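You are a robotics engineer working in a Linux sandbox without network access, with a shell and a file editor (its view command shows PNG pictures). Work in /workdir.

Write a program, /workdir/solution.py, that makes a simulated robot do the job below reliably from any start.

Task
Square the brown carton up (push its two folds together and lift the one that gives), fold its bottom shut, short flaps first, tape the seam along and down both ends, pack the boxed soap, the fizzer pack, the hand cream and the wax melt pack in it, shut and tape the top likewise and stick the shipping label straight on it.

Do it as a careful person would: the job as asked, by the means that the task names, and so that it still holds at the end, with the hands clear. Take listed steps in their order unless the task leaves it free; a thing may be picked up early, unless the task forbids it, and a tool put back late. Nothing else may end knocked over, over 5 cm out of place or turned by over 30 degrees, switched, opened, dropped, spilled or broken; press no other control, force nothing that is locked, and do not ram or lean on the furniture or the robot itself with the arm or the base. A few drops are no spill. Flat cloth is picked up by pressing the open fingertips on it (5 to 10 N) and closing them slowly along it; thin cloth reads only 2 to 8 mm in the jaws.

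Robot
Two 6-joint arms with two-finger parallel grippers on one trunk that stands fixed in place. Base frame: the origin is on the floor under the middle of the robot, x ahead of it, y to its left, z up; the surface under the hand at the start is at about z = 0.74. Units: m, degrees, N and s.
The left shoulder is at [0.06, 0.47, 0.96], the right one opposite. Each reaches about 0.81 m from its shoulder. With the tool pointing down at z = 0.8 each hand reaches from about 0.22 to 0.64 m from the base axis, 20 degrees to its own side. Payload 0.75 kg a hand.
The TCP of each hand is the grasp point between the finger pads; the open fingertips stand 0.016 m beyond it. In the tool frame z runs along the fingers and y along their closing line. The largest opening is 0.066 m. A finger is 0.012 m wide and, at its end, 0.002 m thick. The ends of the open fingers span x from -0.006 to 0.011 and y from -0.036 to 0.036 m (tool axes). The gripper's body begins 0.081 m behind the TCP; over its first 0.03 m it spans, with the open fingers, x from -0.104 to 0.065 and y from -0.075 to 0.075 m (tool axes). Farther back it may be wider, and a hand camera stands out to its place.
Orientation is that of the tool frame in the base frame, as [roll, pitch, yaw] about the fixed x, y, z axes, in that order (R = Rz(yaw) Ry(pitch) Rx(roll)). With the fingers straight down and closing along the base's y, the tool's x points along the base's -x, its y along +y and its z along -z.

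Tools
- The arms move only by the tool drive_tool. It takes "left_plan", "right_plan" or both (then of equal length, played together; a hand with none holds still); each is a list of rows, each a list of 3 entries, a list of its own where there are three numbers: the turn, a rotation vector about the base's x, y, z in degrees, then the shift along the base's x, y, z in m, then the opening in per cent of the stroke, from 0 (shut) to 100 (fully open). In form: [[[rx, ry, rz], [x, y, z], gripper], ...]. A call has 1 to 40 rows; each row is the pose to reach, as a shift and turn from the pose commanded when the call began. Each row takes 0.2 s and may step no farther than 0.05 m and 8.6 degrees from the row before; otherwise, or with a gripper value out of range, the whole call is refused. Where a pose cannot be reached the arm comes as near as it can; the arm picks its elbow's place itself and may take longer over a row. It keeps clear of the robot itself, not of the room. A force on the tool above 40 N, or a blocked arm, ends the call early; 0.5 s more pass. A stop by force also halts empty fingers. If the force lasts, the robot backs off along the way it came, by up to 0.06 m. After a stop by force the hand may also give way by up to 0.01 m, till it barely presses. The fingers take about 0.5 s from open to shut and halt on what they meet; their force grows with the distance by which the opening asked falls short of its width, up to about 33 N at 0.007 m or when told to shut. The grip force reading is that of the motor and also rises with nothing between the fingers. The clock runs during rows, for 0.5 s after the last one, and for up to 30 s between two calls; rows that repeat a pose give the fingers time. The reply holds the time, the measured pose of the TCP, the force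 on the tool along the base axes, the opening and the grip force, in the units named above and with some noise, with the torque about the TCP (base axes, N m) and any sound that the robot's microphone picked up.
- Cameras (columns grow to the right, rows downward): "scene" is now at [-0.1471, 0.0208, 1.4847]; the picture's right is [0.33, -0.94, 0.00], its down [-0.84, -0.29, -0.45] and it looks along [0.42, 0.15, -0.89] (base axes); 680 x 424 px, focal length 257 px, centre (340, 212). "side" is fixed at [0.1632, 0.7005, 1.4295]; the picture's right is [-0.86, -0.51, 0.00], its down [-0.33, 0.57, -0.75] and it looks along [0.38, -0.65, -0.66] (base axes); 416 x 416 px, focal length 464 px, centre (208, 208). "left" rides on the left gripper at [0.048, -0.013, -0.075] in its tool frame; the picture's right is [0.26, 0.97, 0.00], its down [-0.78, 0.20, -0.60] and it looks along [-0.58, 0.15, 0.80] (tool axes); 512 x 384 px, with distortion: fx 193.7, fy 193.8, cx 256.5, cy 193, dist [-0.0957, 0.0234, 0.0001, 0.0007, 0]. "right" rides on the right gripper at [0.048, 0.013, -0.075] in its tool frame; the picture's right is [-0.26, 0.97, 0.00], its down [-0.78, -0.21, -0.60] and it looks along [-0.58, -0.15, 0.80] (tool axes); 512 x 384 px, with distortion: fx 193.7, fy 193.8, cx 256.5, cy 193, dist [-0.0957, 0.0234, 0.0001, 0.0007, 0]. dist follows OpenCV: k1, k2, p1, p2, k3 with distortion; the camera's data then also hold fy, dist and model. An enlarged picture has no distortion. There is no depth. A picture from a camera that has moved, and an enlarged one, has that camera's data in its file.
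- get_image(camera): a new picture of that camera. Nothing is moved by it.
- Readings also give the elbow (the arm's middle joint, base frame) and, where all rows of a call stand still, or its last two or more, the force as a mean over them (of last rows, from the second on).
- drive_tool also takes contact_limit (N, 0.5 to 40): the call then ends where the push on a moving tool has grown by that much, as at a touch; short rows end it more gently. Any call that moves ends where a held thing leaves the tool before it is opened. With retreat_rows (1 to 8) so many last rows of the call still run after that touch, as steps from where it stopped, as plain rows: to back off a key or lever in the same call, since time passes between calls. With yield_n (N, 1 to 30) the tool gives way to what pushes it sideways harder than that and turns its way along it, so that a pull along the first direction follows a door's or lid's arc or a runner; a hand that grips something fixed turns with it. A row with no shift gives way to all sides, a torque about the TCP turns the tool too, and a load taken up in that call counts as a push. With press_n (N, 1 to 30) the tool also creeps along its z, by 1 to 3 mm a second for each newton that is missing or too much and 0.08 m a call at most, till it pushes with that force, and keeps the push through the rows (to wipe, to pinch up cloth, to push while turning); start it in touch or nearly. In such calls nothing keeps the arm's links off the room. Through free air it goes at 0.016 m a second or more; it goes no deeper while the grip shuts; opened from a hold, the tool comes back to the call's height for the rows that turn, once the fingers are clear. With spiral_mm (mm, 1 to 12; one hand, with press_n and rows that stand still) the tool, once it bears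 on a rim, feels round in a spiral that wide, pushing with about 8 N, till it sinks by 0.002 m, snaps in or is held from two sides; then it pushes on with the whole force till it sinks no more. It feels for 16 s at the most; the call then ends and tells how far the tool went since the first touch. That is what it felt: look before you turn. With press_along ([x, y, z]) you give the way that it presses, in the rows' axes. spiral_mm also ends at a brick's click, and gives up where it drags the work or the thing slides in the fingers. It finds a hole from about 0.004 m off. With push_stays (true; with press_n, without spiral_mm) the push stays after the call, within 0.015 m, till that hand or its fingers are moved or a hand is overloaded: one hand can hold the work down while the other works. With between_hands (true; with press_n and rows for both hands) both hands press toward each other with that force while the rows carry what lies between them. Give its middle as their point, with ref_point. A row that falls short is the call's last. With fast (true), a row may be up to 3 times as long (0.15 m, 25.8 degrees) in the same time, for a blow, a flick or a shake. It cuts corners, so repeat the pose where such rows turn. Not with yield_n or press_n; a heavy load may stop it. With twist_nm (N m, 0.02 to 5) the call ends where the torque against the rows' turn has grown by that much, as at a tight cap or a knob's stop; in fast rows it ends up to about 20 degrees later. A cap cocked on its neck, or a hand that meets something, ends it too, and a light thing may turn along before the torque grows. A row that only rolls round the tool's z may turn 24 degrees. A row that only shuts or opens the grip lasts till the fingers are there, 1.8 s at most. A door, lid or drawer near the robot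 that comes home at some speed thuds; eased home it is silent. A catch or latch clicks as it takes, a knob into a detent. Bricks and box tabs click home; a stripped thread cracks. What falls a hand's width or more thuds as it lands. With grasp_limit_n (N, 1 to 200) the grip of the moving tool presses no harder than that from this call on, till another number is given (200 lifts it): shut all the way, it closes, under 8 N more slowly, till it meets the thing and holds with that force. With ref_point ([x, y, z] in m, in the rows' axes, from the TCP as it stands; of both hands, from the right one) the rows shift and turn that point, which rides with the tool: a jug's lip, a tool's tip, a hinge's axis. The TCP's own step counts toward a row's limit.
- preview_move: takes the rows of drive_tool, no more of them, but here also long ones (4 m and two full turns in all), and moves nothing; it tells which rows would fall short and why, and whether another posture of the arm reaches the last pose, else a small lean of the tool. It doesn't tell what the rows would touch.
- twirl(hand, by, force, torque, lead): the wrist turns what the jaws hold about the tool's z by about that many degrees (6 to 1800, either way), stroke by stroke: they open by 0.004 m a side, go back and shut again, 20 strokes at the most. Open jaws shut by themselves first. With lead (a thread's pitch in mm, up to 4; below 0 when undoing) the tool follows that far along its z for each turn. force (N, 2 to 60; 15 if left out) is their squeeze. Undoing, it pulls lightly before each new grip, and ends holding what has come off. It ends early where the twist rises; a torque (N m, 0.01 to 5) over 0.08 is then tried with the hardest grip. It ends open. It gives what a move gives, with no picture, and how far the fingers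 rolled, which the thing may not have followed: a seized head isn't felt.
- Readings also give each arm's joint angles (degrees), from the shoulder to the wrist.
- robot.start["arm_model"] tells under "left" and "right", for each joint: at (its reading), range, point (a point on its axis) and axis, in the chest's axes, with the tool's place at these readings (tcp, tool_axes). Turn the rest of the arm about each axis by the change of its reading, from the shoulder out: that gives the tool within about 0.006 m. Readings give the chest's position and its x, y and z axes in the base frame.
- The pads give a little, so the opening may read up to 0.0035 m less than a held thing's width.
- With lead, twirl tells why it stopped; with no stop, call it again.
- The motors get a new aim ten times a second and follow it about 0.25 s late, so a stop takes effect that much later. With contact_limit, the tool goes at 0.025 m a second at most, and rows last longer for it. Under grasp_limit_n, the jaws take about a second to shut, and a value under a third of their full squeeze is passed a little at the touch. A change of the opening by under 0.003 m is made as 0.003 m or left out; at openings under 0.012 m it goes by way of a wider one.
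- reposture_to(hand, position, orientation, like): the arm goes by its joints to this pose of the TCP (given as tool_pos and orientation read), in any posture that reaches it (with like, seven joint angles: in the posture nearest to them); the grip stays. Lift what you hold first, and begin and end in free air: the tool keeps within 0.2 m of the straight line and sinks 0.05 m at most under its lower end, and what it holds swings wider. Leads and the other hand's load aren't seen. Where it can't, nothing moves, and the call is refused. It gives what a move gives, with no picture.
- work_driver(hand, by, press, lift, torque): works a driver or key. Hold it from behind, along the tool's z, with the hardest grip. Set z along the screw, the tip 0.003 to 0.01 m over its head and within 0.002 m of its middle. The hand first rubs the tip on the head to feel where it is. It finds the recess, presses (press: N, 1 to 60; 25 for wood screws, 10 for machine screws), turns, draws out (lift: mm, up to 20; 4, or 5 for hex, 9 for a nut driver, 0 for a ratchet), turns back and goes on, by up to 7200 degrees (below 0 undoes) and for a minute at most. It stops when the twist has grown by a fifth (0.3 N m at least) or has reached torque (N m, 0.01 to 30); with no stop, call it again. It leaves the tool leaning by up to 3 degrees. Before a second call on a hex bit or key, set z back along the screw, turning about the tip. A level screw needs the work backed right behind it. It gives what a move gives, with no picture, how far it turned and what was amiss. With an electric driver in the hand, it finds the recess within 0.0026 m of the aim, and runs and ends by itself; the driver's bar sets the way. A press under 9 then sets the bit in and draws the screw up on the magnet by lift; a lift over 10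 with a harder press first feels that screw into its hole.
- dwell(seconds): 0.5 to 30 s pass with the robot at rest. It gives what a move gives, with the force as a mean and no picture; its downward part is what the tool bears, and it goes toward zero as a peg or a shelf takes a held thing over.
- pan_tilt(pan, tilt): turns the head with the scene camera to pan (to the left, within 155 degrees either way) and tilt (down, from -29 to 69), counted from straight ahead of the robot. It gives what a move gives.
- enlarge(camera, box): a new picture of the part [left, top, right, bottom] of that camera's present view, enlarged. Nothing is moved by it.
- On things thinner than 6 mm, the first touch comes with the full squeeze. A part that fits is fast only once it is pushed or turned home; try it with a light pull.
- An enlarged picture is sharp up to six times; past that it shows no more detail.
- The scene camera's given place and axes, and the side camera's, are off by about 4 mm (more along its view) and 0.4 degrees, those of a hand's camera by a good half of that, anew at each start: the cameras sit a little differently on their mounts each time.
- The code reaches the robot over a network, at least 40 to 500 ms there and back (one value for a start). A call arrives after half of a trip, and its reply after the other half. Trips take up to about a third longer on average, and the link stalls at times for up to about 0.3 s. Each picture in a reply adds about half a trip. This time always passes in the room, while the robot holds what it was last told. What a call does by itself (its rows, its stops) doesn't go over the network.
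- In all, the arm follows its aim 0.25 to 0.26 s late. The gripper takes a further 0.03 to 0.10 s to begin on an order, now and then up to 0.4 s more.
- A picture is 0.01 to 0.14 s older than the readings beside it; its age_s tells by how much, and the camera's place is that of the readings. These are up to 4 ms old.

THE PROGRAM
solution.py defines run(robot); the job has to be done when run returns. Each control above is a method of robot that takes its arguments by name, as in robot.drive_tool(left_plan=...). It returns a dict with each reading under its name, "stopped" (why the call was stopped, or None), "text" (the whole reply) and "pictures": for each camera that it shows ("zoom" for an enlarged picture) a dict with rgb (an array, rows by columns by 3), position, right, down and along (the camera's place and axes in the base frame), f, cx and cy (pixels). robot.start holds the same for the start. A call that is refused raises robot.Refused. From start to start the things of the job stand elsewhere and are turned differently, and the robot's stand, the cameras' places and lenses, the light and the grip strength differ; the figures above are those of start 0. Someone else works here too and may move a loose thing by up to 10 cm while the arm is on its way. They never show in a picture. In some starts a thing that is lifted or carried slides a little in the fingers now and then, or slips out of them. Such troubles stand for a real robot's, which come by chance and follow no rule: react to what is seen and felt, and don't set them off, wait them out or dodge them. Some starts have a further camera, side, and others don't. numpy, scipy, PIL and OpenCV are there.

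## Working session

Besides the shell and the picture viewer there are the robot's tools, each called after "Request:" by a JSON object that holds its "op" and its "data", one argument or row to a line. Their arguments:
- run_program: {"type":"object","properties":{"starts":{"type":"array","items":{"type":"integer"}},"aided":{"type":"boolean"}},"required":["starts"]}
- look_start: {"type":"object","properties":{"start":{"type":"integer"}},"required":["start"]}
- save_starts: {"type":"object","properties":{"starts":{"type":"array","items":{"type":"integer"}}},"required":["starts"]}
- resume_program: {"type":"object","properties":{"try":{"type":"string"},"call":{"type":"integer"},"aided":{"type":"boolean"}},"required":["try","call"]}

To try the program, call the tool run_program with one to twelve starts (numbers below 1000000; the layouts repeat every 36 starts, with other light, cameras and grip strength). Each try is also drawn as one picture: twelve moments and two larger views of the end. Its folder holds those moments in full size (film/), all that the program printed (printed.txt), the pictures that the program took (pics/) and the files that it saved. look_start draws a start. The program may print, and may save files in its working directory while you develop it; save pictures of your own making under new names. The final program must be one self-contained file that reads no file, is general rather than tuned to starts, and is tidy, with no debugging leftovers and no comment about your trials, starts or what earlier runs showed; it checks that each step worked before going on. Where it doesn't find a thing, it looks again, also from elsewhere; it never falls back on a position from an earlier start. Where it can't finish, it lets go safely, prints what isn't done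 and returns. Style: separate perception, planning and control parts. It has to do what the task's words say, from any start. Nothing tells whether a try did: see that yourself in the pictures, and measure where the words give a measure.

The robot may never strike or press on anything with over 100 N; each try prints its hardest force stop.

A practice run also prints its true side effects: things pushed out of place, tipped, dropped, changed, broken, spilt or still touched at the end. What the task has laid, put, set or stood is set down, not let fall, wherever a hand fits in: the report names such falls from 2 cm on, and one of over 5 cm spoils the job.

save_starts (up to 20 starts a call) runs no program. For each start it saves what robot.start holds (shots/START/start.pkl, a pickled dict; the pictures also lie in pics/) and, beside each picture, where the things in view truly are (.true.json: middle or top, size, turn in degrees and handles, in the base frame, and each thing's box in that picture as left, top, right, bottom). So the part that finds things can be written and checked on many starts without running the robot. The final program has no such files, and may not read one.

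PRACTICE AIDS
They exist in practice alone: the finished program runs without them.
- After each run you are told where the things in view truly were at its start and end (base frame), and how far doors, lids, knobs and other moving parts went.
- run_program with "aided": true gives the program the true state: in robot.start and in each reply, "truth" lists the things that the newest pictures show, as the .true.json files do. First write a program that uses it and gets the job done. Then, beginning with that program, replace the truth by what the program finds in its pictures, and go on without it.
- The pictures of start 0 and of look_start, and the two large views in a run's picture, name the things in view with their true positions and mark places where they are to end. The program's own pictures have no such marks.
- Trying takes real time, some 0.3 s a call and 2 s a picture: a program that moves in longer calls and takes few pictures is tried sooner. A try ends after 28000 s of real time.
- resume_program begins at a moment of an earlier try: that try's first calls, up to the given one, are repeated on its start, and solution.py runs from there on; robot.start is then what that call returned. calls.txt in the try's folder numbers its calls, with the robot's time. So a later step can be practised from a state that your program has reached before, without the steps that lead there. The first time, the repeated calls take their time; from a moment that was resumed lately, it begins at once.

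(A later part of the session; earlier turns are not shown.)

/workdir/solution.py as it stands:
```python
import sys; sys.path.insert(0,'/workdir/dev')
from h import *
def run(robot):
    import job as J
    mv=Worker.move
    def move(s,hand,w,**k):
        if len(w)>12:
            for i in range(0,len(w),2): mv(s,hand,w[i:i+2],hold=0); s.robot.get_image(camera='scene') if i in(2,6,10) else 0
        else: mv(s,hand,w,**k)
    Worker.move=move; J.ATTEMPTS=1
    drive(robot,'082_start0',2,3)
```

```bash
cd /workdir; cat src/worker.py
```

```text
from finding import *
from planning import *
import contextlib

# ======================================================================
# Control: looking, moving about and moving things
# ======================================================================

SURVEY_POSTURES = np.array([[13.0, 11, 112, 76, 47, -120], [10, 18, 106, 63, 56, -133], [4, -6, 115, 42, 63, -139],
                            [67, 48, 54, -86, 79, -131], [75, 53, 56, -93, 87, -12], [64, 37, 57, -61, 62, 132],
                            [10, -38, 140, 41, 49, 38], [-7, 23, 107, 81, 87, 49]])
SURVEY_PATCHES = np.array([[0.8, 0.0, 0.88], [0.58, 0.3, 0.76], [0.4, -0.24, 0.79], [0.35, 0.05, 0.74],
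                           [0.6, -0.02, 0.76], [0.6, 0.6, 0.79]])
OTHER = {"left": "right", "right": "left"}


def gap(first, second):
    """How far two poses of a thing are apart, counting a degree as 2 mm."""
    return norm(first.place - second.place) + 0.002 * norm(rotvec(first.axes @ second.axes.T))


def cocked(thing, pivot, play):
    """A thing turned about a point by a rotation vector in its own axes."""
    G = turn(thing.axes @ play)
    return thing.moved(pivot + G @ (thing.place - pivot), G @ thing.axes)


def checked(plan, what, least=-0.008):
    """The option of a plan (option, margin), if there is room for it."""
    option, room = plan
    if option is None or room < least:
        raise Failure(f"there is no room to {what}")
    return option


class Worker:
    """The robot with what it knows of the bench."""

    def __init__(self, robot):
        self.robot = robot
        self.arms = Arms(robot)
        self.cameras = Cameras(robot, self.arms)
        self.bench, self.things, self.cast, self.packed = None, {}, {}, set()
        self.held = dict.fromkeys(HANDS)  # name, and the thing in tool axes
        self.taken = dict.fromkeys(HANDS)  # the thing as it lay, and the waypoint at which it was gripped

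    # ---- looking

    def arm(self, hand):
        blocks = arm_blocks(hand, self.arms.joints(hand), self.arms.width(hand))
        return blocks + (self.carried(hand).blocks() if self.held[hand] else [])

    def carried(self, hand):
        (p, R), thing = self.arms.pose(hand), self.held[hand][1]
        return thing.moved(p + R @ thing.place, R @ thing.axes)

    def sight(self, view):
        screens = [block for hand in HANDS if hand != view.camera
                   for block in arm_blocks(hand, self.arms.joints(hand), self.arms.width(hand))]
        return Sight(view, self.cast[view.camera], screens + [ROBOT_PLATE])

    def look(self, point, width):
        return self.sight(self.cameras.close_up(np.asarray(point, float), width))

    def glance(self, hand):
        return self.sight(self.cameras.take(hand))

    def look_from(self, hand, point, facing):
        """Take a hand to where its camera sees a point, from the side of a direction if it can."""
        self.go(hand, checked(plan_view(hand, point, facing, self.obstacles(hand)), "look from nearby", 0.005), hold=2)
        return self.glance(hand)

    def round_about(self, *left_out):
        return all_blocks(thing for name, thing in self.things.items() if name not in left_out + ("unknown",))

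    def calibrate(self):
        """Look at the bench from all round, and learn from that where the hands and cameras truly are."""
        self.arms.reply = self.robot.pan_tilt(pan=5, tilt=50)
        self.arms.travel(left=[PARK], right=[PARK])
        self.cameras.take("scene")
        views = [self.cameras.close_up(point, 0.45) for point in SURVEY_PATCHES]
        for hand in HANDS:
            for posture in SURVEY_POSTURES:
                self.arms.travel(**{hand: [posture]}, hold=2)
                views.append(self.cameras.take(hand))
            self.arms.travel(**{hand: [PARK]})
        support = calibrate(self.cameras, views)
        for hand in HANDS:
            self.arms.adopt(hand, sagging=True)
        for camera in self.cameras.error:
            own = [view.camera == camera for view in views]
            if support[own].sum() < 20:
                raise Failure(f"the {camera} camera saw too little to be calibrated")
            self.cast[camera] = bench_shade(list(itertools.compress(views, own)))

    def seek(self, name, finder, point, width, hands=()):
        """Find a thing round a point; failing that in a wider view with the arms away, then from the hands."""
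        def as_it_is():
            return [self.look(point, width)] + [self.glance(hand) for hand in hands]

        def with_arms_away():
            self.park(*HANDS)
            return [self.look(point, 2 * width)]

        def from_hand(hand):
            return [self.look_from(hand, np.asarray(point, float), unit(on_table(shoulder(hand)) - on_table(point)))]

        near = "left" if point[1] > 0 else "right"
        for looking in (as_it_is, with_arms_away, lambda: from_hand(near), lambda: from_hand(OTHER[near])):
            thing = finder(looking(), self.round_about(name))
            if thing is not None:
                self.things[name] = thing
                return thing
        raise Failure(f"the {name} is not to be seen")

    def track(self, name, *hands):
        """Bring a resting thing's pose up to date, also through the cameras of hands; tells how far it was off."""
        thing, others = self.things[name], self.round_about(name)
        sights = [self.look(thing.place, 0.62 if name in ("carton", "gun") else 0.3)] + [self.glance(hand) for hand in hands]
        if name == "carton":
            found = find_carton(sights, others, [thing])
        else:
            fit = fit_gun(sights, thing, others) if name == "gun" else search(sights, thing, 0.012, 8, others)
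            found = best_fit([fit], THING_SEEN + 0.1)
        self.things[name] = found or self.find_again(name)
        return gap(thing, self.things[name])

    def inspect_carton(self, *guesses, shears=(), walls=(), angles=(), hands=()):
        """Find the carton in one of the guessed states, and measure its shear and the upper flaps of some walls."""
        def finder(sights, others):
            carton = find_carton(sights, others, guesses)
            if carton is not None:
                carton = fit_shear(sights, carton, others, shears) if len(shears) else carton
                carton = fit_flaps(sights, carton, others, walls, angles) if walls else carton
                carton = refine(sights, carton, others)[0]
            return carton

        return self.seek("carton", finder, guesses[0].place, 0.62, hands)

    def review(self):
        """Make sure that the loose things still lie where they were."""
        sights = [self.look((0.56, 0.1, TABLE), 1.0)]
        for name in [name for name in ("gun", *PACKS) if name in self.things and name not in self.packed]:
            match = Match(sights, self.things[name], self.round_about(name))
            if match.colour_count > 40 and match.colour_support()[0] < 0.6:
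                self.track(name)

    def find_again(self, name):
        last = self.things[name]
        if name == "carton":
            return self.inspect_carton(last)
        if name in PACKS:
            return self.seek(name, lambda sights, others: find_pack(name, sights, others, self.bench.floor_at, PACK_ATTITUDES), last.place, 0.5)
        return self.seek(name, {"gun": find_gun, "label": find_label}[name], last.place, 0.6)

    def check_hold(self, hand, sight, plays=(0 * Z,)):
        """Fit the pose of what a hand holds, which may have slid between the pads; tells how far it was off.

        plays are the rotation vectors, in its own axes, by which it may also be cocked; they don't last.
        """
        (name, before), (p, R), fits = self.held[hand], self.arms.pose(hand), []
        for play in plays:
            thing, support = search([sight], cocked(self.carried(hand), p, play), 0.02, 30, self.round_about(), R[:, [2, 0, 1]], 2)
            fits.append((cocked(thing, p, -play), support))
        found = best_fit(fits, 0.4)
        if found is None:
            raise Failure(f"the {name} is not seen in the {hand} hand")
        self.held[hand] = name, in_hand(found, p, R)
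        return gap(before, self.held[hand][1])

    # ---- moving

    def obstacles(self, hand):
        return (self.bench.solids() if self.bench else [ROBOT_PLATE]) + self.arm(OTHER[hand])

    def ensure(self, done):
        if not done:
            raise Failure("a move ended early: " + (self.arms.reply["stopped"] or "out of reach"))

    def go(self, hand, goal, bend=1, hold=1):
        """Take a hand through free air to a waypoint or a posture."""
        opening = self.arms.grip[hand]
        if not isinstance(goal, np.ndarray):
            goal, opening = posture_for(hand, goal, bend), opening if goal[2] is None else goal[2]
        if np.abs(goal - self.arms.aim[hand]).max() > 0.5 or opening != self.arms.grip[hand]:
            load = skin_of(self.held[hand][1].blocks(), 0.025) if self.held[hand] else None
            way, _ = plan_transit(hand, self.arms.aim[hand], goal, opening, self.obstacles(hand), load)
            self.ensure(self.arms.travel(**{hand: way[:-1] + [(*forward(hand, goal), opening)]}, hold=hold, bend=np.sign(goal[4])))

    def go_both(self, row, bends=None):
        for hand in HANDS:
            self.go(hand, row[hand], bends[hand] if bends else 1)

    def park(self, *hands):
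        for hand in hands:
            self.go(hand, PARK)

    def move(self, hand, waypoints, **options):
        self.ensure(self.arms.move(**{hand: waypoints}, **options))

    def move_both(self, rows, **options):
        self.ensure(self.arms.move(**route_of(rows), **options))

    def withdraw(self, hand, shift):
        """End any push, then shift a hand."""
        p, R = self.arms.aimed(hand)
        self.move(hand, [(p, R, None, 0 * Z), (p + shift, R)], step=0.015)

    def lag(self, hand):
        return self.arms.aimed(hand)[0] - self.arms.pose(hand)[0]

    def wait(self, seconds):
        self.arms.reply = self.robot.dwell(seconds=seconds)

    def pick_up(self, hand, name, held, grasp):
        self.held[hand], self.taken[hand] = (name, held), (self.things.pop(name), grasp)

    def give_up(self, hand, thing):
        self.things[self.held[hand][0]], self.held[hand] = thing, None
        self.arms.load[hand], self.arms.point[hand] = (0.0, np.zeros(3)), np.zeros(3)

    def put_back(self, hand):
        """Set a held thing down where it was taken."""
        thing, grasp = self.taken[hand]
        opening, grasp = grasp[2], raised(grasp, 0 * Z, 0)
        self.go(hand, raised(grasp, 0.16 * Z + 0.04 * unit(on_table(shoulder(hand)) - on_table(grasp[0]))))
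        self.move(hand, [raised(grasp, 0.02 * Z)], step=0.008)
        self.move(hand, [(*grasp[:3], -4 * Z)], step=0.004, hold=2)
        self.give_up(hand, thing)
        self.move(hand, [raised(grasp, 0 * Z, opening)], hold=3)
        self.withdraw(hand, 0.06 * Z)

    def back_off(self):
        """After a trouble: take the hands away from whatever they touch, and put back what they hold."""
        for hand in HANDS:
            self.arms.adopt(hand)
            if self.held[hand] and self.held[hand][0] != "label" and self.arms.width(hand) < 0.01:
                self.give_up(hand, self.taken[hand][0].moved(np.r_[self.carried(hand).place[:2], self.taken[hand][0].place[2]]))
            opening = self.arms.grip[hand] if self.held[hand] else max(self.arms.grip[hand], 20)
            self.arms.move(**{hand: [(None, None, opening)]}, hold=3)
        for hand in HANDS:
            p, R = self.arms.aimed(hand)
            back = 0 * Z if self.held[hand] else -0.05 * R[:, 2]
            with contextlib.suppress(Failure):
                self.move(hand, [(p + back, R), (p + back + np.clip(1.0 - p[2], 0, 0.08) * Z, R)], step=0.01)
        for hand in sorted(HANDS, key=lambda hand: self.held[hand] is not None):
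            if self.held[hand] and self.held[hand][0] != "label":
                self.put_back(hand)
            self.park(hand)

    def approach(self, name, hovering, *cameras):
        """Take hands to the row hovering(thing) beside a thing, again if the thing has been moved meanwhile."""
        for _ in range(4):
            row = hovering(self.things[name])
            for hand in row:
                self.go(hand, row[hand])
            self.arms.settle(*row, tolerance=0.003)
            if self.track(name, *cameras) < 0.012:
                return self.things[name]
        raise Failure(f"the {name} does not stay in its place")

    def pull(self, pressing, start, goal, force):
        """Press the hands of the row pressing(pose, height, push) on a thing and move it over the table, making up for their lag."""
        def rows(parts, lags):
            return [{hand: (waypoint[0] + lags[hand], *waypoint[1:]) for hand, waypoint in pressing(pose, 0, push).items()}
                    for pose, push in dragged(start, goal, force, parts)]

        hands = pressing(start, 0, 0 * Z)
        self.move_both(rows(np.linspace(0, 0.75, 5), dict.fromkeys(hands, 0 * Z)), step=0.008, swing=3, hold=2)
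        self.move_both(rows((0.9, 1), {hand: self.lag(hand) * [1, 1, 0] for hand in hands}), step=0.008, swing=3, hold=2)

    def drag(self, name, pressing, goal, force, *cameras):
        """Press on top of a thing with the row pressing(pose, height, push) and drag it to a goal."""
        start = self.approach(name, lambda thing: pressing(thing, 0.04, 0 * Z), *cameras)
        self.move_both([pressing(start, 0.01, 0 * Z)], step=0.01, hold=0)
        self.pull(pressing, start, goal, force)
        self.move_both([pressing(goal, 0.002, 0 * Z), pressing(goal, 0.045, 0 * Z)], step=0.012)
        self.things[name] = goal
        self.track(name, *cameras)

    def draw_nearer(self, hand, name, goal, force):
        self.drag(name, lambda *row: {hand: dragging(hand, *row)}, goal, force, hand)
```

```bash
cd /workdir; sed -n 1,270p src/job.py
```

```text
from worker import *

# ======================================================================
# The job, step by step
# ======================================================================

ATTEMPTS = 4
SHORT_WALLS, LONG_WALLS = (0, 1), (2, 3)
GUN_WEIGHT, GUN_MASS_CENTRE = 5.2, np.array([-0.017, -0.014, -0.003])


class Job(Worker):

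    def __init__(self, robot):
        super().__init__(robot)
        self.gun_home, self.attempt = None, 0
        self.turning = None  # the carton before and after the turn that it is being given

    @property
    def carton(self):
        return self.things["carton"]

    def steps(self):
        return [("look round", self.look_round),
                ("square the carton up", self.square_up),
                ("stand it bottom up", lambda: self.stand_up(shut=False)),
                ("fold the bottom shut", self.fold_flaps),
                ("tape the bottom", self.tape_seam),
                ("lay the carton down", self.lay_down),
                ("stand it upright", lambda: self.stand_up(shut=True)),
                ("spread the top flaps", self.spread_flaps),
                ("pack the four things", self.pack_all),
                ("fold the top shut", self.fold_flaps),
                ("tape the top", self.tape_seam),
                ("put the tape gun back", self.return_gun),
                ("stick the label on", self.stick_label)]

    def carry_out(self, name, step):
        """Try a step a few times; tells whether it worked."""
        self.turning = None
        for self.attempt in range(ATTEMPTS):
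            try:
                step()
                return True
            except (Failure, self.robot.Refused) as trouble:
                print(f"Trying to {name}: {trouble}.")
                self.robot.say("TROUBLE", __import__("traceback").format_exc(limit=-3))
                for _ in range(2):
                    with contextlib.suppress(Failure, self.robot.Refused):
                        self.back_off()
                        break
                if isinstance(trouble, Spoilt):
                    break
        return False

    def look_round(self):
        self.calibrate()
        self.seek("carton", find_flat_carton, (0.35, 0.05, TABLE), 0.7)
        self.gun_home = self.seek("gun", find_gun, (0.62, -0.08, TABLE), 0.6)
        self.seek("label", find_label, (0.38, -0.25, FEEDER_TOP), 0.45)
        for name in PACKS:
            self.seek(name, lambda sights, others: find_pack(name, sights, others, lambda spot: TABLE + BOARD), (0.53, 0.28, TABLE), 0.75)
        self.bench = Bench(self.things, find_bench_edge(self.look((0.28, 0.07, TABLE), 0.6)))

    # ---- squaring up

    def square_up(self):
        if self.attempt:
            self.inspect_carton(*(self.carton.changed(shear) for shear in (2, 30, 85)), shears=np.arange(2, 125, 3))
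            if 70 < self.carton.shear < 110:
                return
        self.slide_carton()
        floors = self.feel_table()
        self.open_carton(floors)
        self.overfold(floors)

    def slide_carton(self):
        """Slide the flat carton to where both hands have room at its folds."""
        goal = checked(plan_opening(self.bench), "square the carton up")
        for _ in range(3):
            if gap(self.carton, goal) < 0.01:
                break
            spread = plan_sliding(self.carton, goal, self.bench.solids("carton"))
            self.drag("carton", functools.partial(sliding, spread=spread), goal, 4)

    def feel_table(self):
        """Set the fingertips beside the folds; tells how much higher than TABLE each hand finds the table."""
        flat = self.approach("carton", lambda carton: beside_folds(carton, 0.012, dict.fromkeys(HANDS, 0.03)))
        self.move_both([beside_folds(flat, 0.01, dict.fromkeys(HANDS, 0.007))], step=0.01)
        self.arms.settle(*HANDS)
        heights, floors = dict.fromkeys(HANDS, 0.003), {}
        while len(floors) < 2:
            if min(heights.values()) < -0.009:
                raise Failure("the fingertips do not find the table")
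            self.move_both([beside_folds(flat, 0.01, heights, -2 * Z)], step=0.003, hold=2)
            for hand in set(HANDS) - set(floors):
                if self.arms.force(hand)[2] > 7:
                    floors[hand] = heights[hand] - self.lag(hand)[2]
                else:
                    heights[hand] -= 0.0015
        self.move_both([beside_folds(flat, 0.01, {"left": floors["left"] + STOP_HEIGHT, "right": floors["right"] + 0.008})], step=0.003)
        self.arms.settle(*HANDS, tolerance=0.0008)
        self.robot.say("floors", floors)
        return floors

    def open_carton(self, floors):
        """Push the folds together and lift the right one."""
        flat, most = self.carton, min(18 + 4 * self.attempt, 26)
        for stage in ([(2, 2, 0)], [(2, 12, 0)], [(10, 12, 0.003)], [(10, most, 0.003)], [(20, most, 0.004)], [(30, 14, 0.004)],
                      [(45, 11, 0.004)], [(60, 9, 0.004), (70, 8, 0.004), (80, 8, 0.004)]):
            self.move_both([opening(flat, floors, *row) for row in stage], step=0.005, hold=2)
            if norm(self.lag("right")) > 0.025:
                raise Failure("the fold did not give")
        middle = lower_crease(flat, 1) - (LENGTH + WIDTH * cosd(80)) / 2 * flat.axes[:, 0]
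        if self.inspect_carton(lying_carton(middle, flat.yaw, 80), flat, shears=np.arange(2, 100, 3)).shear < 65:
            raise Failure("the carton has not opened")

    def overfold(self, floors):
        """Bend the creases past square, so that the carton stays open."""
        tube = tube_from(self.carton)
        left = tube.axes[:, 0]
        self.move("left", [left_stop(self.carton, floors["left"] + 0.002, 0.005), left_stop(self.carton, floors["left"] + 0.009, 0.005)], step=0.004)
        self.move_both([{"left": left_stop(tube, floors["left"] + 0.009, push=-4 * left),
                         "right": right_fold(tube, 80, CARD, push=4 * left - 3 * Z)}], step=0.008, hold=2)
        self.move("right", [overfolding(tube, 82)], step=0.004)
        self.things["carton"] = tube
        self.withdraw("left", 0.015 * left + 0.02 * Z)
        self.park("left")
        self.move("right", [overfolding(tube, angle) for angle in range(84, 136, 3)], step=0.006, hold=10)
        self.move("right", [right_fold(tube, angle, CARD + up) for angle, up in ((130, 0), (120, 0.001), (110, 0.002), (100, 0.004))], step=0.006)
        self.withdraw("right", 0.03 * Z - 0.015 * left)
        if not 70 < self.inspect_carton(tube.changed(shear=85), shears=np.arange(20, 125, 3)).shear < 110:
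            raise Failure("the carton does not stay open")

    # ---- turning over

    def stand_up(self, shut):
        """Roll the lying carton onto its far end, by the flap on top of the near one."""
        self.park("left")
        if self.attempt and self.stands():
            return
        self.review()
        standing = checked(plan_standing(self.bench, shut), "stand the carton up")
        lying = self.approach("carton", lambda carton: {"right": raised(rolling(carton, standing, 0, -0.006, 0.045, 100), 0.06 * Z)})
        self.turning = standing, lying
        self.move("right", [rolling(lying, standing, 0, -0.006, 0.045, 100)])
        self.arms.settle("right")
        self.move("right", [rolling(lying, standing, 0, -0.006, 0, 100)], step=0.01)
        self.move("right", [rolling(lying, standing, 0, -0.006)], hold=4)
        self.robot.say("pinch", self.arms.width("right"))
        self.move("right", [rolling(lying, standing, angle, min(0.018, angle / 800)) for angle in range(5, 91, 5)])
        self.move("right", [rolling(lying, standing, 90, 0.003)], step=0.004)
        self.robot.say("pinch", self.arms.width("right"))
        self.move("right", [rolling(lying, standing, 90, 0.003, 0, 50)], hold=3)
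        self.move("right", [rolling(lying, standing, 90, 0, 0.06, 50)])
        if not self.stands():
            raise Failure("the carton still lies on its side")

    def stands(self):
        """Whether the carton, which was to be turned, stands on an end."""
        return self.inspect_carton(*self.turning or [self.carton], shears=np.arange(72, 109, 3)).axes[2, 2] > 0.7

    def lay_down(self):
        """Take the carton between the hands and tip it onto its side."""
        if self.attempt and not self.stands():
            return
        self.review()
        lying = checked(plan_lying(self.bench), "lay the carton down")
        self.track("carton")
        standing = self.carton
        self.turning = standing, lying
        self.go_both({hand: raised(waypoint, 0.03 * Z) for hand, waypoint in squeezing(standing, 0.03).items()}, WRIST_BEND)
        self.move_both([squeezing(standing, 0.015)], step=0.01)
        self.arms.settle(*HANDS)
        self.move_both([squeezing(standing), squeezing(standing, 0, 9)], step=0.005, hold=2)

        def carry(carried, angle, clear=0.015):
            return squeezing(tipped(standing, lying, carried, angle, clear), 0, 9)

        self.move_both([carry(0, 0)], step=0.004, hold=0)
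        self.move_both([carry(part, 0) for part in np.linspace(0.1, 1, 10)] + [carry(1, angle) for angle in range(5, 91, 5)])
        self.move_both([carry(1, 90, 0)], step=0.004)
        down = tipped(standing, lying, 1, 90, 0)
        self.move_both([squeezing(down), squeezing(down, 0.02)], step=0.006)
        self.move_both([{hand: raised(waypoint, 0.08 * Z) for hand, waypoint in squeezing(down, 0.025).items()}])
        if self.stands():
            raise Failure("the carton still stands")

    # ---- flaps

    def fold_flaps(self):
        self.fold_short_flaps()
        self.fold_long_flaps()

    def fold_short_flaps(self):
        """Bend the short flaps in past level and hold them there, till they stay down."""
        most = np.full(2, 145.0)
        for enough in (85, 84, 80):
            carton = self.approach("carton", lambda carton: short_flaps(carton, 0, 0, 0.04, 0.11))
            begin = int(max(0, carton.flaps[1, :2].min() - 10))
            self.move_both([short_flaps(carton, angle, off=0.015) for angle in (*range(0, begin, 20), begin)])
            self.arms.settle(*HANDS)
            self.move_both([short_flaps(carton, np.minimum(angle, most), np.interp(angle, [0, 40], [1, 4]))
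                            for angle in np.arange(begin, most.max() + 5, 5)], step=0.006, hold=2)
            self.wait(20)
            self.move_both([short_flaps(carton, angle) for angle in range(140, 74, -10)]
                           + [short_flaps(carton, 75, off=0.06), short_flaps(carton, 20, 0, 0.06, 0.12)], step=0.01)
            rest = self.inspect_carton(carton.changed(90).folded(85, carton.flaps[1, 2]), walls=SHORT_WALLS,
                                       angles=np.arange(0, 130, 3), hands=HANDS).flaps[1, :2]
            if rest.min() >= enough:
                return
            most = np.minimum(most + np.clip(90 - rest, 0, 7), 155)
        raise Failure("the short flaps do not stay down")

    def fold_long_flaps(self):
        begin = int(min(0, self.carton.flaps[1, 2:].min()))
        carton = self.approach("carton", lambda carton: long_flaps(carton, 0, 0, 0.03 - begin * 0.0016, 0.13))
        self.move_both([long_flaps(carton, begin, 0, 0.03, 0.11), long_flaps(carton, begin, off=0.015 - begin * 0.0002)])
        self.arms.settle(*HANDS)
        for angles in (range(begin, 41, 5), range(45, 91, 5)):
            self.move_both([long_flaps(carton, angle, np.interp(angle - begin, [0, 30], [1, 3]) + np.interp(angle, [-30, 30], [0, 3]))
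                            for angle in angles], step=0.005)
            self.robot.say("lag", [self.lag(h) for h in HANDS])
            if max(norm(self.lag(hand)) for hand in HANDS) > 0.022:
                raise Failure("the long flaps jam on the short ones")
        self.wait(10)
        self.move_both([long_flaps(carton, angle) for angle in range(85, 29, -10)] + [long_flaps(carton, 30, 0, 0.04, 0.1)], step=0.008)
        if self.inspect_carton(carton.folded(90, 48), walls=LONG_WALLS, angles=np.arange(-70, 92, 3)).flaps[1, 2:].min() < 35:
            raise Failure("the long flaps spring back too far")

    def spread_flaps(self):
        """Bend the long top flaps outward, out of the way of the packing hand."""
        carton = self.approach("carton", lambda carton: spreading(carton, 0, 0, 0.012, 0.12))
        self.move_both([spreading(carton, 0, off=0.012)])
        self.arms.settle(*HANDS)
        self.move_both([spreading(carton, angle, np.interp(angle, [0, 30], [1, 5])) for angle in range(0, 106, 5)], step=0.005)
        self.wait(3)
        self.move_both([spreading(carton, angle) for angle in range(95, 29, -10)] + [spreading(carton, 30, 0, 0.02, 0.12)], step=0.008)
        self.things["carton"] = carton.folded(0, -58)
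        self.park("right")
        if self.inspect_carton(self.carton, walls=LONG_WALLS, angles=np.arange(-100, 40, 3)).flaps[1, 2:].max() > -35:
            raise Failure("the long flaps are still in the way")

    # ---- taping

    def tape_seam(self):
        self.park("right")
        if not self.held["left"]:
            self.take_gun()
        self.run_tape()
        self.put_back("left")
        self.check_tape()

    def take_gun(self):
        """Take the gun by its handle, dragging it within reach first."""
        self.review()
        self.track("gun")
        for enough in (0.004, 0.003, 0.001, 0.0, 0.0):
            option, room = plan_gun(gun_options(self.bench, may_drag=False), self.carton)
            if room < enough:
                self.shift_gun(checked(plan_gun(gun_options(self.bench), self.carton), "take the tape gun")[0])
                continue
            tool, tilt, _ = option
            self.go("left", raised(gun_grasp(tool, tilt), 0.05 * Z))
            self.arms.settle("left")
            if self.track("gun", "left") < 0.012:
                break
        else:
            raise Failure("the tape gun cannot be brought within reach")
        tool = self.things["gun"]
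```

```bash
cd /workdir; sed -n 271,520p src/job.py; cat dev/h.py; cat build.py
```

```text
        grasp = gun_grasp(tool, tilt)
        self.move("left", [grasp], step=0.006, hold=2)
        self.move("left", [gun_grasp(tool, tilt, 0)], hold=5, grasp_limit_n=14)
        self.robot.say("gun width", self.arms.width("left"), "tilt", tilt)
        self.feel_gun()
        self.pick_up("left", "gun", usual_hold(), grasp)
        self.hold_gun(usual_hold())
        self.move("left", [raised(grasp, (0.012 + 0.2 * sind(GUN_SWIVEL - tilt)) * Z, 0)], step=0.005, hold=2)
        self.move("left", [(None,)], hold=3, grasp_limit_n=200)
        self.move("left", [raised(grasp, 0.16 * Z - 0.04 * tool.axes[:, 0], 0)], step=0.01, hold=3)
        self.check_gun()

    def shift_gun(self, goal):
        """Pinch the knob on the gun's hub with the right hand, and drag the gun to a goal."""
        def plan(tool):
            return plan_stance(tool, goal, self.bench.solids("gun"))

        self.park("left")
        if beyond_knob_reach(self.things["gun"]):
            self.draw_nearer("right", "gun", nearer("right", self.things["gun"], 0.02 + beyond_knob_reach(self.things["gun"])), 12)
        stance = checked(plan(self.things["gun"]), "drag the tape gun")
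        tool = self.approach("gun", lambda tool: {"right": at_knob(tool, stance, 0.03, opening=75)}, "right")
        self.move("right", [at_knob(tool, stance, 0.008, opening=75), at_knob(tool, stance, 0, -4 * Z, 75)], step=0.005, hold=2)
        self.move("right", [at_knob(tool, stance, 0, -3 * Z)], hold=5, grasp_limit_n=30)
        if abs(self.arms.width("right") - KNOB_WIDTH) > 0.005:
            raise Failure("the tape gun's knob is not between the fingers")
        self.pull(lambda pose, *row: {"right": at_knob(pose, stance, *row)}, tool, goal, 3)
        self.move("right", [(self.arms.pose("right")[0], None, None, 0 * Z), (None, None, 75)], hold=3)
        self.withdraw("right", 0.04 * Z)
        self.things["gun"] = goal
        self.track("gun", "right")
        self.park("right")

    def hold_gun(self, held):
        self.held["left"] = "gun", held
        self.arms.load["left"], self.arms.point["left"] = (GUN_WEIGHT, held.at(GUN_MASS_CENTRE)), held.at(ROLLER)

    def feel_gun(self):
        if not 0.015 < self.arms.width("left") < 0.03:
            raise Failure("the tape gun's handle is not between the fingers")

    def check_gun(self):
        self.feel_gun()
        self.check_hold("left", self.glance("left"), np.outer((-5, -2.5, 0, 2.5, 5), Z))
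        self.hold_gun(self.held["left"][1])
        t = in_hand(Thing([], np.zeros(3), np.eye(3)), self.held["left"][1].place, self.held["left"][1].axes)  # dev
        self.robot.say("tcp in gun", t.place * 1000, "swivel", np.degrees(np.arctan2(t.axes[0, 2], -t.axes[2, 2])))

    def run_tape(self):
        """Hold the flaps down with the right hand and run the gun up the near wall, along the seam and down the far wall."""
        carton = self.carton

        def stroke(*rows, step=0.003, swing=2):
            """Tells where the roller has got to, from the seam's middle."""
            self.move("left", [taping(carton, self.held["left"][1], *row) for row in rows], step=step, swing=swing, hold=2)
            self.feel_gun()
            r = (self.carried("left").at(ROLLER) - seam_middle(carton)) @ carton.axes
            self.robot.say("roller", (r * 1000).round(), "F", self.arms.force("left"))
            return r

        def hold(*rows, step):
            self.move("right", [holding_shut(carton, *row) for row in rows], step=step, hold=2)

        self.go("left", taping(carton, self.held["left"][1], 0, 0.08, 85, aside=0.2))
        carton = self.approach("carton", lambda carton: {"right": holding_shut(carton, 0.07, 0.075)})
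        hold((0.07, 0.036, 2), (0.07, 0.002, 8), step=0.004)
        hold(*[(0.07, 0.002, 8, twist) for twist in range(5, 46, 5)], (0.07, 0.002, 16, 45), step=0.03)
        carton = self.inspect_carton(carton.folded(90, 90))
        stroke((-0.08, 0.075, 90, (0, 0), 0, 0.16), (-0.145, 0.055, 90, (0, 0), 0, 0.05), (-0.145, 0.025, 90), (-0.145, -0.05, 90), step=0.015, swing=4)
        self.arms.settle("left")
        self.check_gun()
        wall = HALF_LENGTH + ROLLER_RADIUS
        stroke((-wall, -0.057, 90), (-wall, -0.057, 90, (9, 0)), (-wall, -0.002, 90, (9, 1)))
        for up in np.arange(0.013, 0.03, 0.004):
            if stroke((-wall, up, 90, (9, 1)))[2] > 0.009:
                if stroke((-0.112, up + 0.002, 90, (5, -1)), (-0.1, 0.015, 90, (3, -8)), (-0.085, 0.015, 90, (2, -11)))[0] > -0.096:
                    break
        else:
            raise Failure("the tape gun's roller does not get over the carton's edge")
        stroke((-0.065, 0.015, 90, (2, -11)))
        hold((0.07, 0.004, 0, 45), (0.07, 0.024, 0, 45), (0.07, 0.054, 0, 45, -0.12), (-0.03, 0.084, 0, 30, -0.17), step=0.01)
        stroke((0, 0.015, 65, (2, -10)), (0.08, 0.015, 40, (2, -9)))
        self.track("carton")
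        carton = self.carton
        hold((-0.06, 0.034), step=0.03)
        hold((-0.06, 0.002, 16), step=0.005)
        stroke((0.1, 0.015, 27, (2, -8), -1), (0.12, 0.015, 27, (1, -5), -1), (0.14, 0.011, 28, (0, -1)))
        for depth in (-0.014, -0.025):
            if stroke((0.143, depth, 30), (wall, depth, 31, (-3, -1)), (wall, depth + 0.003, 33, (-7, -1), 1))[0] > wall - 0.022:
                break
            stroke((0.143, 0.015, 28))
        stroke((wall, -0.052, 33, (-8, -2), 1))
        stroke((wall, -0.052, 45, (-7, -1), 1), (wall, -0.052, 58, (-6, 0), 1))
        stroke((0.16, -0.047, 58, (0, 0), 1), (0.2, 0.055, 58, (0, 0), 1), step=0.006)
        self.withdraw("right", 0.05 * Z)
        self.park("right")

    def check_tape(self):
        carton = self.carton
        far_wall = carton.at(np.array([HALF_LENGTH, 0, 0.03]))
        sights = [self.look_from("left", far_wall, carton.axes[:, 0]), self.look(carton.place, 0.4)]
        carton = self.things["carton"] = find_carton(sights[1:], self.round_about("carton"), [carton]) or carton
        cover = tape_cover(sights, carton, [])
        self.robot.say("tape", cover)
        if (cover < 0.6).any():
            raise Failure("the tape does not cover the seam and both ends")

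    def return_gun(self):
        self.track("gun")
        home = nearer("right", self.gun_home, beyond_knob_reach(self.gun_home))
        for _ in range(2):
            if gap(self.things["gun"], home) > 0.025:
                self.shift_gun(home)
        if gap(self.things["gun"], self.gun_home) > 0.06:
            raise Failure("the tape gun is not back in its place")

    # ---- packing

    def pack_all(self):
        self.park("right")
        self.review()
        for name in sorted(set(PACKS) - self.packed, key=lambda name: norm(self.things[name].place - shoulder("left"))):
            self.take_pack(name)
            self.place_pack(name)

    def take_pack(self, name):
        def plan(item):
            return plan_pack_grasp(item, self.bench.solids(name, "board"))

        if plan(self.things[name])[1] < 0.001:
            goal = checked(plan_pack_drag(self.things[name], self.bench.solids(name, "board")), f"pull the {name} nearer")
            self.draw_nearer("left", name, goal, 4)
        item = self.approach(name, lambda item: {"left": raised(checked(plan(item), f"take the {name}")[0], 0.04 * Z)}, "left")
        grasp, held = checked(plan(item), f"take the {name}")
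        self.move("left", [raised(grasp, 0.025 * Z), grasp], step=0.008)
        self.move("left", [raised(grasp, 0 * Z, 0)], hold=6, grasp_limit_n=12)
        self.robot.say("pack width", self.arms.width("left"))
        self.feel_pack(name, held)
        self.pick_up("left", name, held, grasp)
        self.move("left", [raised(grasp, 0.05 * Z, 0)], step=0.012)

    def feel_pack(self, name, held):
        if abs(self.arms.width("left") - 2 * np.abs(held.axes[1]) @ held.parts[0].half) > 0.007:
            raise Failure(f"the {name} is not between the fingers")

    def place_pack(self, name):
        def plan():
            return checked(plan_pack_place(name, self.held["left"][1], self.carton, self.bench.solids()), f"put the {name} in")

        self.go("left", plan()[0][0])
        self.arms.settle("left")
        self.feel_pack(name, self.held["left"][1])
        self.check_hold("left", self.glance("left"))
        self.track("carton")
        way, item = plan()
        self.move("left", way[:-1], step=0.015)
        self.move("left", way[-1:], step=0.005, hold=2)
        self.robot.say("lag", self.lag("left"))
        self.move("left", [raised(way[-1], 0 * Z, (self.arms.width("left") + 0.013) / STROKE * 100)], hold=3)
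        self.give_up("left", item)
        self.move("left", way[-2::-1], step=0.015)
        sights = [self.glance("left"), self.look(self.carton.place, 0.4)]
        self.things[name] = best_fit([search(sights, item, 0.03, 30, self.round_about(name))], 0.4)
        if self.things[name] is None:
            self.things[name] = item
            raise Failure(f"the {name} is not seen in the carton")
        self.robot.say("packed off", (self.things[name].place - item.place) @ self.carton.axes * 1000)
        self.packed.add(name)

    # ---- the label

    def stick_label(self):
        self.park("left")
        self.track("carton")
        if not self.held["right"]:
            self.take_label()
        self.lay_label()
        self.park(*HANDS)
        self.track("label")
        if abs(wrap(self.things["label"].yaw - self.carton.yaw, 180)) > 6:
            raise Spoilt("the label is not straight")

    def take_label(self):
        """Pinch the label's overhanging corner and peel it off the feeder."""
        def plan(sheet):
            return checked(plan_label_pinch(sheet, self.carton), "take the label", 0)

        def hovering(sheet):
            held, peel = plan(sheet)
            return {"right": label_pinch(sheet, held, 70, 0.035, peel)}

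        sheet = self.approach("label", hovering, "right")
        held, peel = plan(sheet)
        pinch = label_pinch(sheet, held, 70, 0, peel)
        self.move("right", [raised(pinch, -0.004 * Z)], step=0.005)
        self.arms.settle("right")
        self.move("right", [raised(pinch, 0 * Z, 0)], hold=4, grasp_limit_n=200)
        self.pick_up("right", "label", held, pinch)
        self.move("right", [raised(pinch, 0.02 * Z, 0)], step=0.003)
        self.move("right", [raised(label_pinch(sheet, held), 0.085 * Z)], step=0.004)

    def lay_label(self):
        """Lower the label till its free end lies on the carton, press that on, slip the fingers out and press the rest."""
        def pinching(up, *row):
            return raised(label_pinch(goal, self.held["right"][1], *row), up * Z + 0.003 * (up > 0.02) * goal.axes[:, 0])

        def press(*places):
            self.move("left", [label_pressing(goal, along, *row) for along in places
                               for row in ((0.015,), (0.003,), (0, 8), (0, 8), (0.003,), (0.015,))][:-2], step=0.005, hold=2)

        for _ in range(4):
            goal = label_goal(self.carton)
            self.go("right", pinching(0.065))
            self.arms.settle("right")
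            slid = self.check_hold("right", self.look(self.carried("right").place, 0.25), np.outer((-5, -9, -13), X))
            self.robot.say("label slid", slid)
            if max(slid, self.track("carton")) < 0.008:
                break
        goal = label_goal(self.carton)
        self.move("right", [pinching(0.06), pinching(0.025), pinching(0.009)], step=0.003)
        away = [pinching(0.013, 20), pinching(0.013, 20, 0.05), pinching(0.06, 20, 0.1)]
        self.give_up("right", goal)
        self.go("left", label_pressing(goal, 0.038, 0.06))
        self.arms.settle("left")
        press(0.042, 0.015)
        self.move("right", away[:1], hold=3)
        self.move("right", away[1:2], step=0.003)
        self.move("right", away[2:])
        self.withdraw("left", 0.015 * Z)
        press(-0.005, -0.038)
        self.withdraw("left", 0.05 * Z)


def run(robot):
    job = Job(robot)
    steps = job.steps()
    undone = [name for name, _ in steps]
    for name, step in steps:
        if job.carry_out(name, step):
            undone.remove(name)
        elif step != job.return_gun:
            break
    print("Not done: " + "; ".join(undone) + "." if undone else "The carton is packed, taped and labelled.")
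"""dev harness: counts calls, keeps the truth, saves the job between steps"""
import sys,os,pickle,io,time,json
sys.path.insert(0,'/workdir/src'); sys.path.insert(0,'/workdir/dev')
import numpy as np
np.set_printoptions(precision=3, suppress=True, linewidth=200)
import worker,finding,fitting,planning
from worker import *
class Tap:
    def __init__(s,robot,n=0): s.r=robot; s.n=n; s.start=robot.start; s.Refused=robot.Refused; s.truth={}; s.fresh={}; s.note(robot.start); s.log=open('dev.log','a')
    def note(s,r):
        s.fresh={t['name']:t for t in r.get('truth') or []}; s.truth.update(s.fresh)
    def say(s,*a): print(f'[{s.n}]',*a,file=s.log,flush=True)
    def __getattr__(s,k):
        if k.startswith('__'): raise AttributeError(k)
        def f(**kw):
            s.n+=1; r=getattr(s.r,k)(**kw); s.note(r)
            if k not in('enlarge','get_image'):
                odd=[l[:260] for l in r['text'].split('\n') if l and not l.startswith(('clock','left_','right_','chest','head','left joints','right joints','stops so far'))]
                if odd: s.say(k,odd)
            return r
        return f
class P(pickle.Pickler):
    def persistent_id(s,o): return 'robot' if isinstance(o,Tap) else None
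def save(job,name):
    with open(name+'.pkl','wb') as f: P(f).dump((job,job.robot.n))
    job.robot.say('SAVED',name)
def load(path,tap):
    u=pickle.Unpickler(open(path,'rb')); u.persistent_load=lambda _:tap; job,n=u.load()
    if tap is not None:
        tap.n=n
        if 'left_tool_pos' in tap.start: job.arms.reply=tap.start
    return job
def fmt(t): return f'({t.place[0]:.3f},{t.place[1]:.3f},{t.place[2]:.3f} y{t.yaw:.1f})'+(f' sh{t.shear:.0f} fl{t.flaps[1].round().astype(int).tolist()}' if isinstance(t,Carton) else '') if isinstance(t,Thing) else str(t)
def true_state(tap,name):
    T=tap.fresh
    if name=='carton':
        o=[f"{T['brown carton']['centre']} y{T['brown carton']['yaw']} t{T['brown carton']['tilt']}"] if 'brown carton' in T else []
        return ' '.join(o+sorted(''.join(w[:1] if i else w[:2] for i,w in enumerate(n.split()[2:]))+f"={t['now']:.0f}" for n,t in T.items() if 'now' in t and abs(t['now'])>.5 and 'back wall' not in n))
    t=T.get({'gun':'red tape gun','label':'shipping label'}.get(name,name))
    if not t: return ''
    c=np.array(t['centre'])+(rot_z(t['yaw'])@np.array([.037,.009,0]) if name=='gun' else 0)
    return f"{c} y{t['yaw']} t{t['tilt']}"
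def instrument(tap):
    bf=finding.best_fit
    def best_fit(fits,least):
        r=bf(fits,least); tap.say('  fit',np.round(sorted([f[1] for f in fits])[::-1][:3],2),fmt(r)); return r
    ch=worker.checked
    def checked(plan,what,*a):
        o=plan[0]; tap.say('  plan',what,round(plan[1]*1000),fmt(o) if isinstance(o,Thing) else ''); return ch(plan,what,*a)
    pt=planning.plan_transit
    def plan_transit(hand,*a):
        r=pt(hand,*a)
        if r[1]<0 or len(r[0])>1: tap.say('  transit',hand,len(r[0]),round(r[1]*1000))
        return r
    for m in list(sys.modules.values()):
        if getattr(m,'__file__','') and '/workdir/src' in str(m.__file__):
            for k,v in(('best_fit',best_fit),('checked',checked),('plan_transit',plan_transit)):
                if hasattr(m,k): setattr(m,k,v)
    pl=Arms.play; trace=open('trace.log','a')
    def play(s,paths,*a,**k):
        r=pl(s,paths,*a,**k); mm=lambda v:str((np.array(v)*1000).round(1).tolist()).replace(' ','')
        print(f'[{tap.n}]',*[f"{h[0].upper()} p{mm(s.pose(h)[0])} lag{mm(s.aimed(h)[0]-s.pose(h)[0])} push{s.push[h].round().astype(int).tolist()} F{s.force(h).round().astype(int).tolist()} w{s.width(h)*1000:.0f}".replace(', ',',') for h in paths],'|',true_state(tap,'carton'),file=trace,flush=True); return r
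    Arms.play=play
    si=Worker.sight; os.makedirs('sg',exist_ok=True)
    def sight(s,view):
        r=si(s,view); v=copy.copy(view); v.rgb=cv2.imencode('.png',view.rgb)[1]
        pickle.dump((v,s.cast[view.camera],r.screens,dict(s.things),dict(s.held),{h:s.arms.pose(h) for h in HANDS},dict(tap.truth),list(tap.fresh)),open(f'sg/{tap.n}.pkl','wb')); return r
    Worker.sight=sight
    tr=Worker.track
    def track(s,name,*h):
        r=tr(s,name,*h); tap.say(' track',name,f'{r*1000:.0f}',fmt(s.things[name]),'| true',true_state(tap,name)); return r
    Worker.track=track
    ck=Worker.check_hold
    def check_hold(s,hand,*a):
        r=ck(s,hand,*a); tap.say(' hold',s.held[hand][0],f'{r*1000:.0f}'); return r
    Worker.check_hold=check_hold
    sk=Worker.seek
    def seek(s,name,*a):
        r=sk(s,name,*a); tap.say(' seek',name,fmt(r),'| true',true_state(tap,name)); return r
    Worker.seek=seek
import traceback
def drive(robot,folder=None,first=0,last=99):
    """run steps first..last-1; with folder, resume from its state after step first-1"""
    import job as J
    tap=Tap(robot); instrument(tap)
    job=load(f'/workdir/runs/{folder}/s{first}.pkl',tap) if folder else J.Job(tap)
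    if folder:
        for k,v in vars(J.Job(tap)).items() if 0 else dict(attempt=0).items(): vars(job).setdefault(k,v)
    if folder and 'left_tool_pos' not in tap.start: job.wait(.5)
    for i,(name,step) in list(enumerate(job.steps()))[first:last]:
        tap.say('==',i,name)
        try: ok=job.carry_out(name,step)
        except Exception as e:
            print('CRASH',traceback.format_exc(limit=-4)); ok=False
        if not ok: print('FAILED',i,name,'call',tap.n); tap.say('FAILED'); save(job,'failed'); return
        save(job,f's{i+1}')
    print('done',tap.n)
"""concatenate src into one file, without the debugging lines"""
import re,sys,ast
ORDER='geometry control things vision fitting finding routes planning worker job'.split()
HEAD='''"""Squares a carton up, tapes its bottom, packs four things in it, tapes its top and labels it."""

import contextlib
import copy
import functools
import itertools

import cv2
import numpy as np
from scipy import sparse
from scipy.sparse.linalg import spsolve
from scipy.spatial.transform import Rotation
'''
out=[HEAD]
for m in ORDER:
    lines=[l for l in open(f'/workdir/src/{m}.py').read().split('\n') if not re.match(r'(import|from) ',l) and 'robot.say(' not in l and not l.endswith('# dev')]
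    out.append('\n'.join(lines).strip('\n')+'\n')
text=out[0]+'\n'+'\n\n'.join(out[1:])
ast.parse(text)
open(sys.argv[1] if len(sys.argv)>1 else '/workdir/solution.py','w').write(text)
print(len(text.split('\n')),'lines')
```

```bash
cd /workdir; grep -n "194\]" runs/082_start0/dev.log | cut -c1-400; dev/t 083_start0 175 206 | cut -c1-200; dev/l 082_start9 | tail -40 | cut -c1-220
```

```text
96:[194] drive_tool ["right hand out of reach, approached as far as the arm can: row 1 (row 1: the arm can't take that pose from this posture; short by 0.0 m and "]
97:[194] TROUBLE Traceback (most recent call last):
[181] R p[231.3,80.5,966.2] lag[-6.6,-5.1,4.7] push[0,0,0] F[-1,0,2] w66 | [0.385, 0.087, 0.742] y-91.0 t0 letf=1 lew=90
[182] R p[221.6,80.5,960.1] lag[3.0,-5.1,10.8] push[0,0,0] F[0,0,1] w66 | [0.385, 0.087, 0.742] y-91.0 t0 letf=1 lew=90
[183] R p[221.8,80.8,966.8] lag[2.9,-5.4,4.1] push[0,0,0] F[0,1,0] w66 | [0.385, 0.087, 0.742] y-91.0 t0 letf=1 lew=90
[184] R p[222.8,76.4,968.5] lag[1.8,-1.0,2.5] push[0,0,0] F[0,2,1] w66 | [0.385, 0.087, 0.742] y-91.0 t0 letf=1 lew=90
[186] R p[221.9,74.9,912.4] lag[2.9,0.1,-1.5] push[0,0,0] F[0,0,2] w66 | [0.385, 0.087, 0.742] y-91.0 t0 lew=90 riw=90
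[187] R p[223.0,74.2,908.5] lag[1.9,0.7,2.5] push[0,0,0] F[-1,2,0] w66 | [0.385, 0.087, 0.742] y-91.0 t0 lew=90 riw=90
[188] R p[225.6,75.7,912.4] lag[-0.7,-0.8,-1.4] push[0,0,0] F[0,0,1] w66 | [0.385, 0.087, 0.742] y-91.0 t0 lew=90 riw=90
[189] R p[225.5,75.6,912.1] lag[-0.6,-0.7,-1.1] push[0,0,0] F[2,0,2] w66 | [0.385, 0.087, 0.742] y-91.0 t0 lew=90 riw=90
[190] R p[264.9,93.7,900.4] lag[0.1,-0.2,2.0] push[0,0,0] F[-1,-5,2] w66 | [0.385, 0.087, 0.742] y-91.0 t0 letf=1 lew=90 riw=90
[191] R p[265.0,96.2,903.1] lag[-0.0,-2.7,-0.7] push[0,0,0] F[-1,-5,2] w3 | [0.386, 0.087, 0.742] y-91.0 t0 babf=-7 letf=1 lew=90 riw=90
[192] R p[283.3,97.3,941.2] lag[0.9,-4.0,8.1] push[0,0,0] F[0,-1,-4] w2 | [0.369, 0.088, 0.768] y-91.0 t12 letf=1 lew=89 riw=89
[193] R p[307.5,96.8,972.6] lag[-1.1,-3.6,13.5] push[0,0,0] F[-1,0,-4] w2 | [0.365, 0.085, 0.789] y-92.0 t21 letf=1 lew=89 riw=89
[195] R p[327.5,86.7,997.3] lag[-3.4,-2.7,15.4] push[0,0,0] F[0,0,-4] w2 | [0.357, 0.082, 0.806] y-93.0 t30 babf=-2 letf=1 lew=86 riw=86
[196] R p[341.5,79.8,1016.4] lag[0.8,-1.9,15.1] push[0,0,0] F[-2,-8,-1] w2 | [0.341, 0.086, 0.823] y-98.0 t39 babf=-3 lew=81 riw=81
[198] R p[357.9,70.9,1026.5] lag[2.1,-1.8,15.6] push[0,0,0] F[-2,-8,-2] w2 | [0.336, 0.101, 0.837] y-107.0 t48 babf=-4 lew=75 riw=75
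[199] R p[372.4,54.5,1029.4] lag[2.6,-1.4,14.5] push[0,0,0] F[-3,-8,-2] w2 | [0.339, 0.115, 0.851] y-116.0 t57 babf=-4 lew=68 riw=68
[201] R p[383.6,33.1,1024.0] lag[1.4,-2.6,13.1] push[0,0,0] F[4,8,4] w2 | [0.333, 0.119, 0.863] y-125.0 t70 babf=-1 lew=68 riw=68
[202] R p[387.4,3.4,1009.7] lag[1.2,-0.7,12.1] push[0,0,0] F[4,6,2] w2 | [0.341, 0.119, 0.87] y-134.0 t81 babf=1 lew=65 riw=65
[203] R p[385.0,-22.4,987.7] lag[4.2,-1.9,10.8] push[0,0,0] F[3,5,3] w2 | [0.323, 0.112, 0.873] y-137.0 t92 babf=1 lew=67 riw=67
[204] R p[383.1,-22.9,986.5] lag[6.2,-1.4,-3.0] push[0,0,0] F[-4,-4,17] w2 | [0.322, 0.112, 0.872] y-138.0 t91 babf=1 lew=68 riw=68
[205] R p[382.9,-23.5,986.7] lag[6.4,-0.8,-3.2] push[0,0,0] F[-1,-1,-1] w34 | [0.309, 0.107, 0.866] y-137.0 t90 babf=1 lew=70 riw=70
[206] R p[367.8,-40.6,1016.9] lag[3.6,-1.6,17.9] push[0,0,0] F[1,0,-3] w34 | [0.309, 0.107, 0.866] y-137.0 t90 babf=1 lew=70 riw=70
[114] pinch 0.0029
[116] pinch 0.0024
[119] seek carton (0.372,0.038,0.866 y44.7) sh91 fl[0, 0, 0, 0] | true [0.317, 0.095, 0.866] y-135.0 t90 babf=-1 lew=88 riw=88
[119] == 3 fold the bottom shut
[124] track carton 3 (0.375,0.038,0.866 y44.6) sh91 fl[0, 0, 0, 0] | true [0.317, 0.095, 0.866] y-135.0 t90 babf=-1 lew=88 riw=88
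[134] seek carton (0.376,0.038,0.866 y43.9) sh90 fl[87, 90, 0, 0] | true [0.32, 0.097, 0.866] y-135.0 t90 babf=-1 lebf=89 lew=88 ribf=90 riw=88
[139] track carton 3 (0.377,0.039,0.866 y44.8) sh90 fl[87, 90, 0, 0] | true [0.32, 0.097, 0.866] y-135.0 t90 babf=-1 batf=1 frtf=1 lebf=89 lew=88 ribf
[144] lag [([ 0. , -0.002, 0.001]), ([-0.008, 0.003, -0.004])]
[145] lag [([-0. , -0.002, -0.003]), ([-0.009, 0.005, -0.004])]
[148] seek carton (0.381,0.036,0.866 y43.7) sh90 fl[90, 90, 54, 54] | true [0.325, 0.093, 0.866] y-136.0 t90 babf=53 batf=1 frbf=53 lebf=89 lew=89 rib
[148] == 4 tape the bottom
[151] track gun 0 (0.714,-0.038,0.769 y-84.3) | true 
[151] plan take the tape gun 13 
[158] track gun 0 (0.714,-0.038,0.769 y-84.3) | true [ 0.707 -0.038 0.769] y-85.0 t0
[165] seek gun (0.714,-0.038,0.769 y-84.3) | true [ 0.707 -0.038 0.769] y-85.0 t0
[165] track gun 59 (0.714,-0.038,0.769 y-84.3) | true [ 0.707 -0.038 0.769] y-85.0 t0
[165] plan drag the tape gun -65 
[165] TROUBLE Traceback (most recent call last):
[173] track gun 0 (0.714,-0.038,0.769 y-84.3) | true 
[173] plan take the tape gun 13 
[178] track gun 1 (0.714,-0.038,0.769 y-84.5) | true [ 0.707 -0.038 0.769] y-85.0 t0
[185] seek gun (0.715,-0.038,0.769 y-83.6) | true [ 0.709 -0.039 0.769] y-84.0 t0
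[185] track gun 61 (0.715,-0.038,0.769 y-83.6) | true [ 0.709 -0.039 0.769] y-84.0 t0
[185] plan drag the tape gun -66 
[185] TROUBLE Traceback (most recent call last):
[193] track gun 0 (0.715,-0.038,0.769 y-83.6) | true 
[193] plan take the tape gun 13 
[198] track gun 1 (0.715,-0.038,0.769 y-83.8) | true [ 0.709 -0.039 0.769] y-84.0 t0
[205] seek gun (0.716,-0.038,0.769 y-83.5) | true [ 0.709 -0.039 0.769] y-84.0 t0
[205] track gun 60 (0.716,-0.038,0.769 y-83.5) | true [ 0.709 -0.039 0.769] y-84.0 t0
[205] plan drag the tape gun -66 
[205] TROUBLE Traceback (most recent call last):
[213] track gun 0 (0.716,-0.038,0.769 y-83.5) | true 
[213] plan take the tape gun 13 
[218] track gun 1 (0.715,-0.038,0.769 y-83.7) | true [ 0.709 -0.039 0.769] y-84.0 t0
[225] seek gun (0.716,-0.038,0.769 y-83.4) | true [ 0.71 -0.039 0.769] y-84.0 t0
[225] track gun 61 (0.716,-0.038,0.769 y-83.4) | true [ 0.71 -0.039 0.769] y-84.0 t0
[225] plan drag the tape gun -67 
[225] TROUBLE Traceback (most recent call last):
[231] FAILED
```

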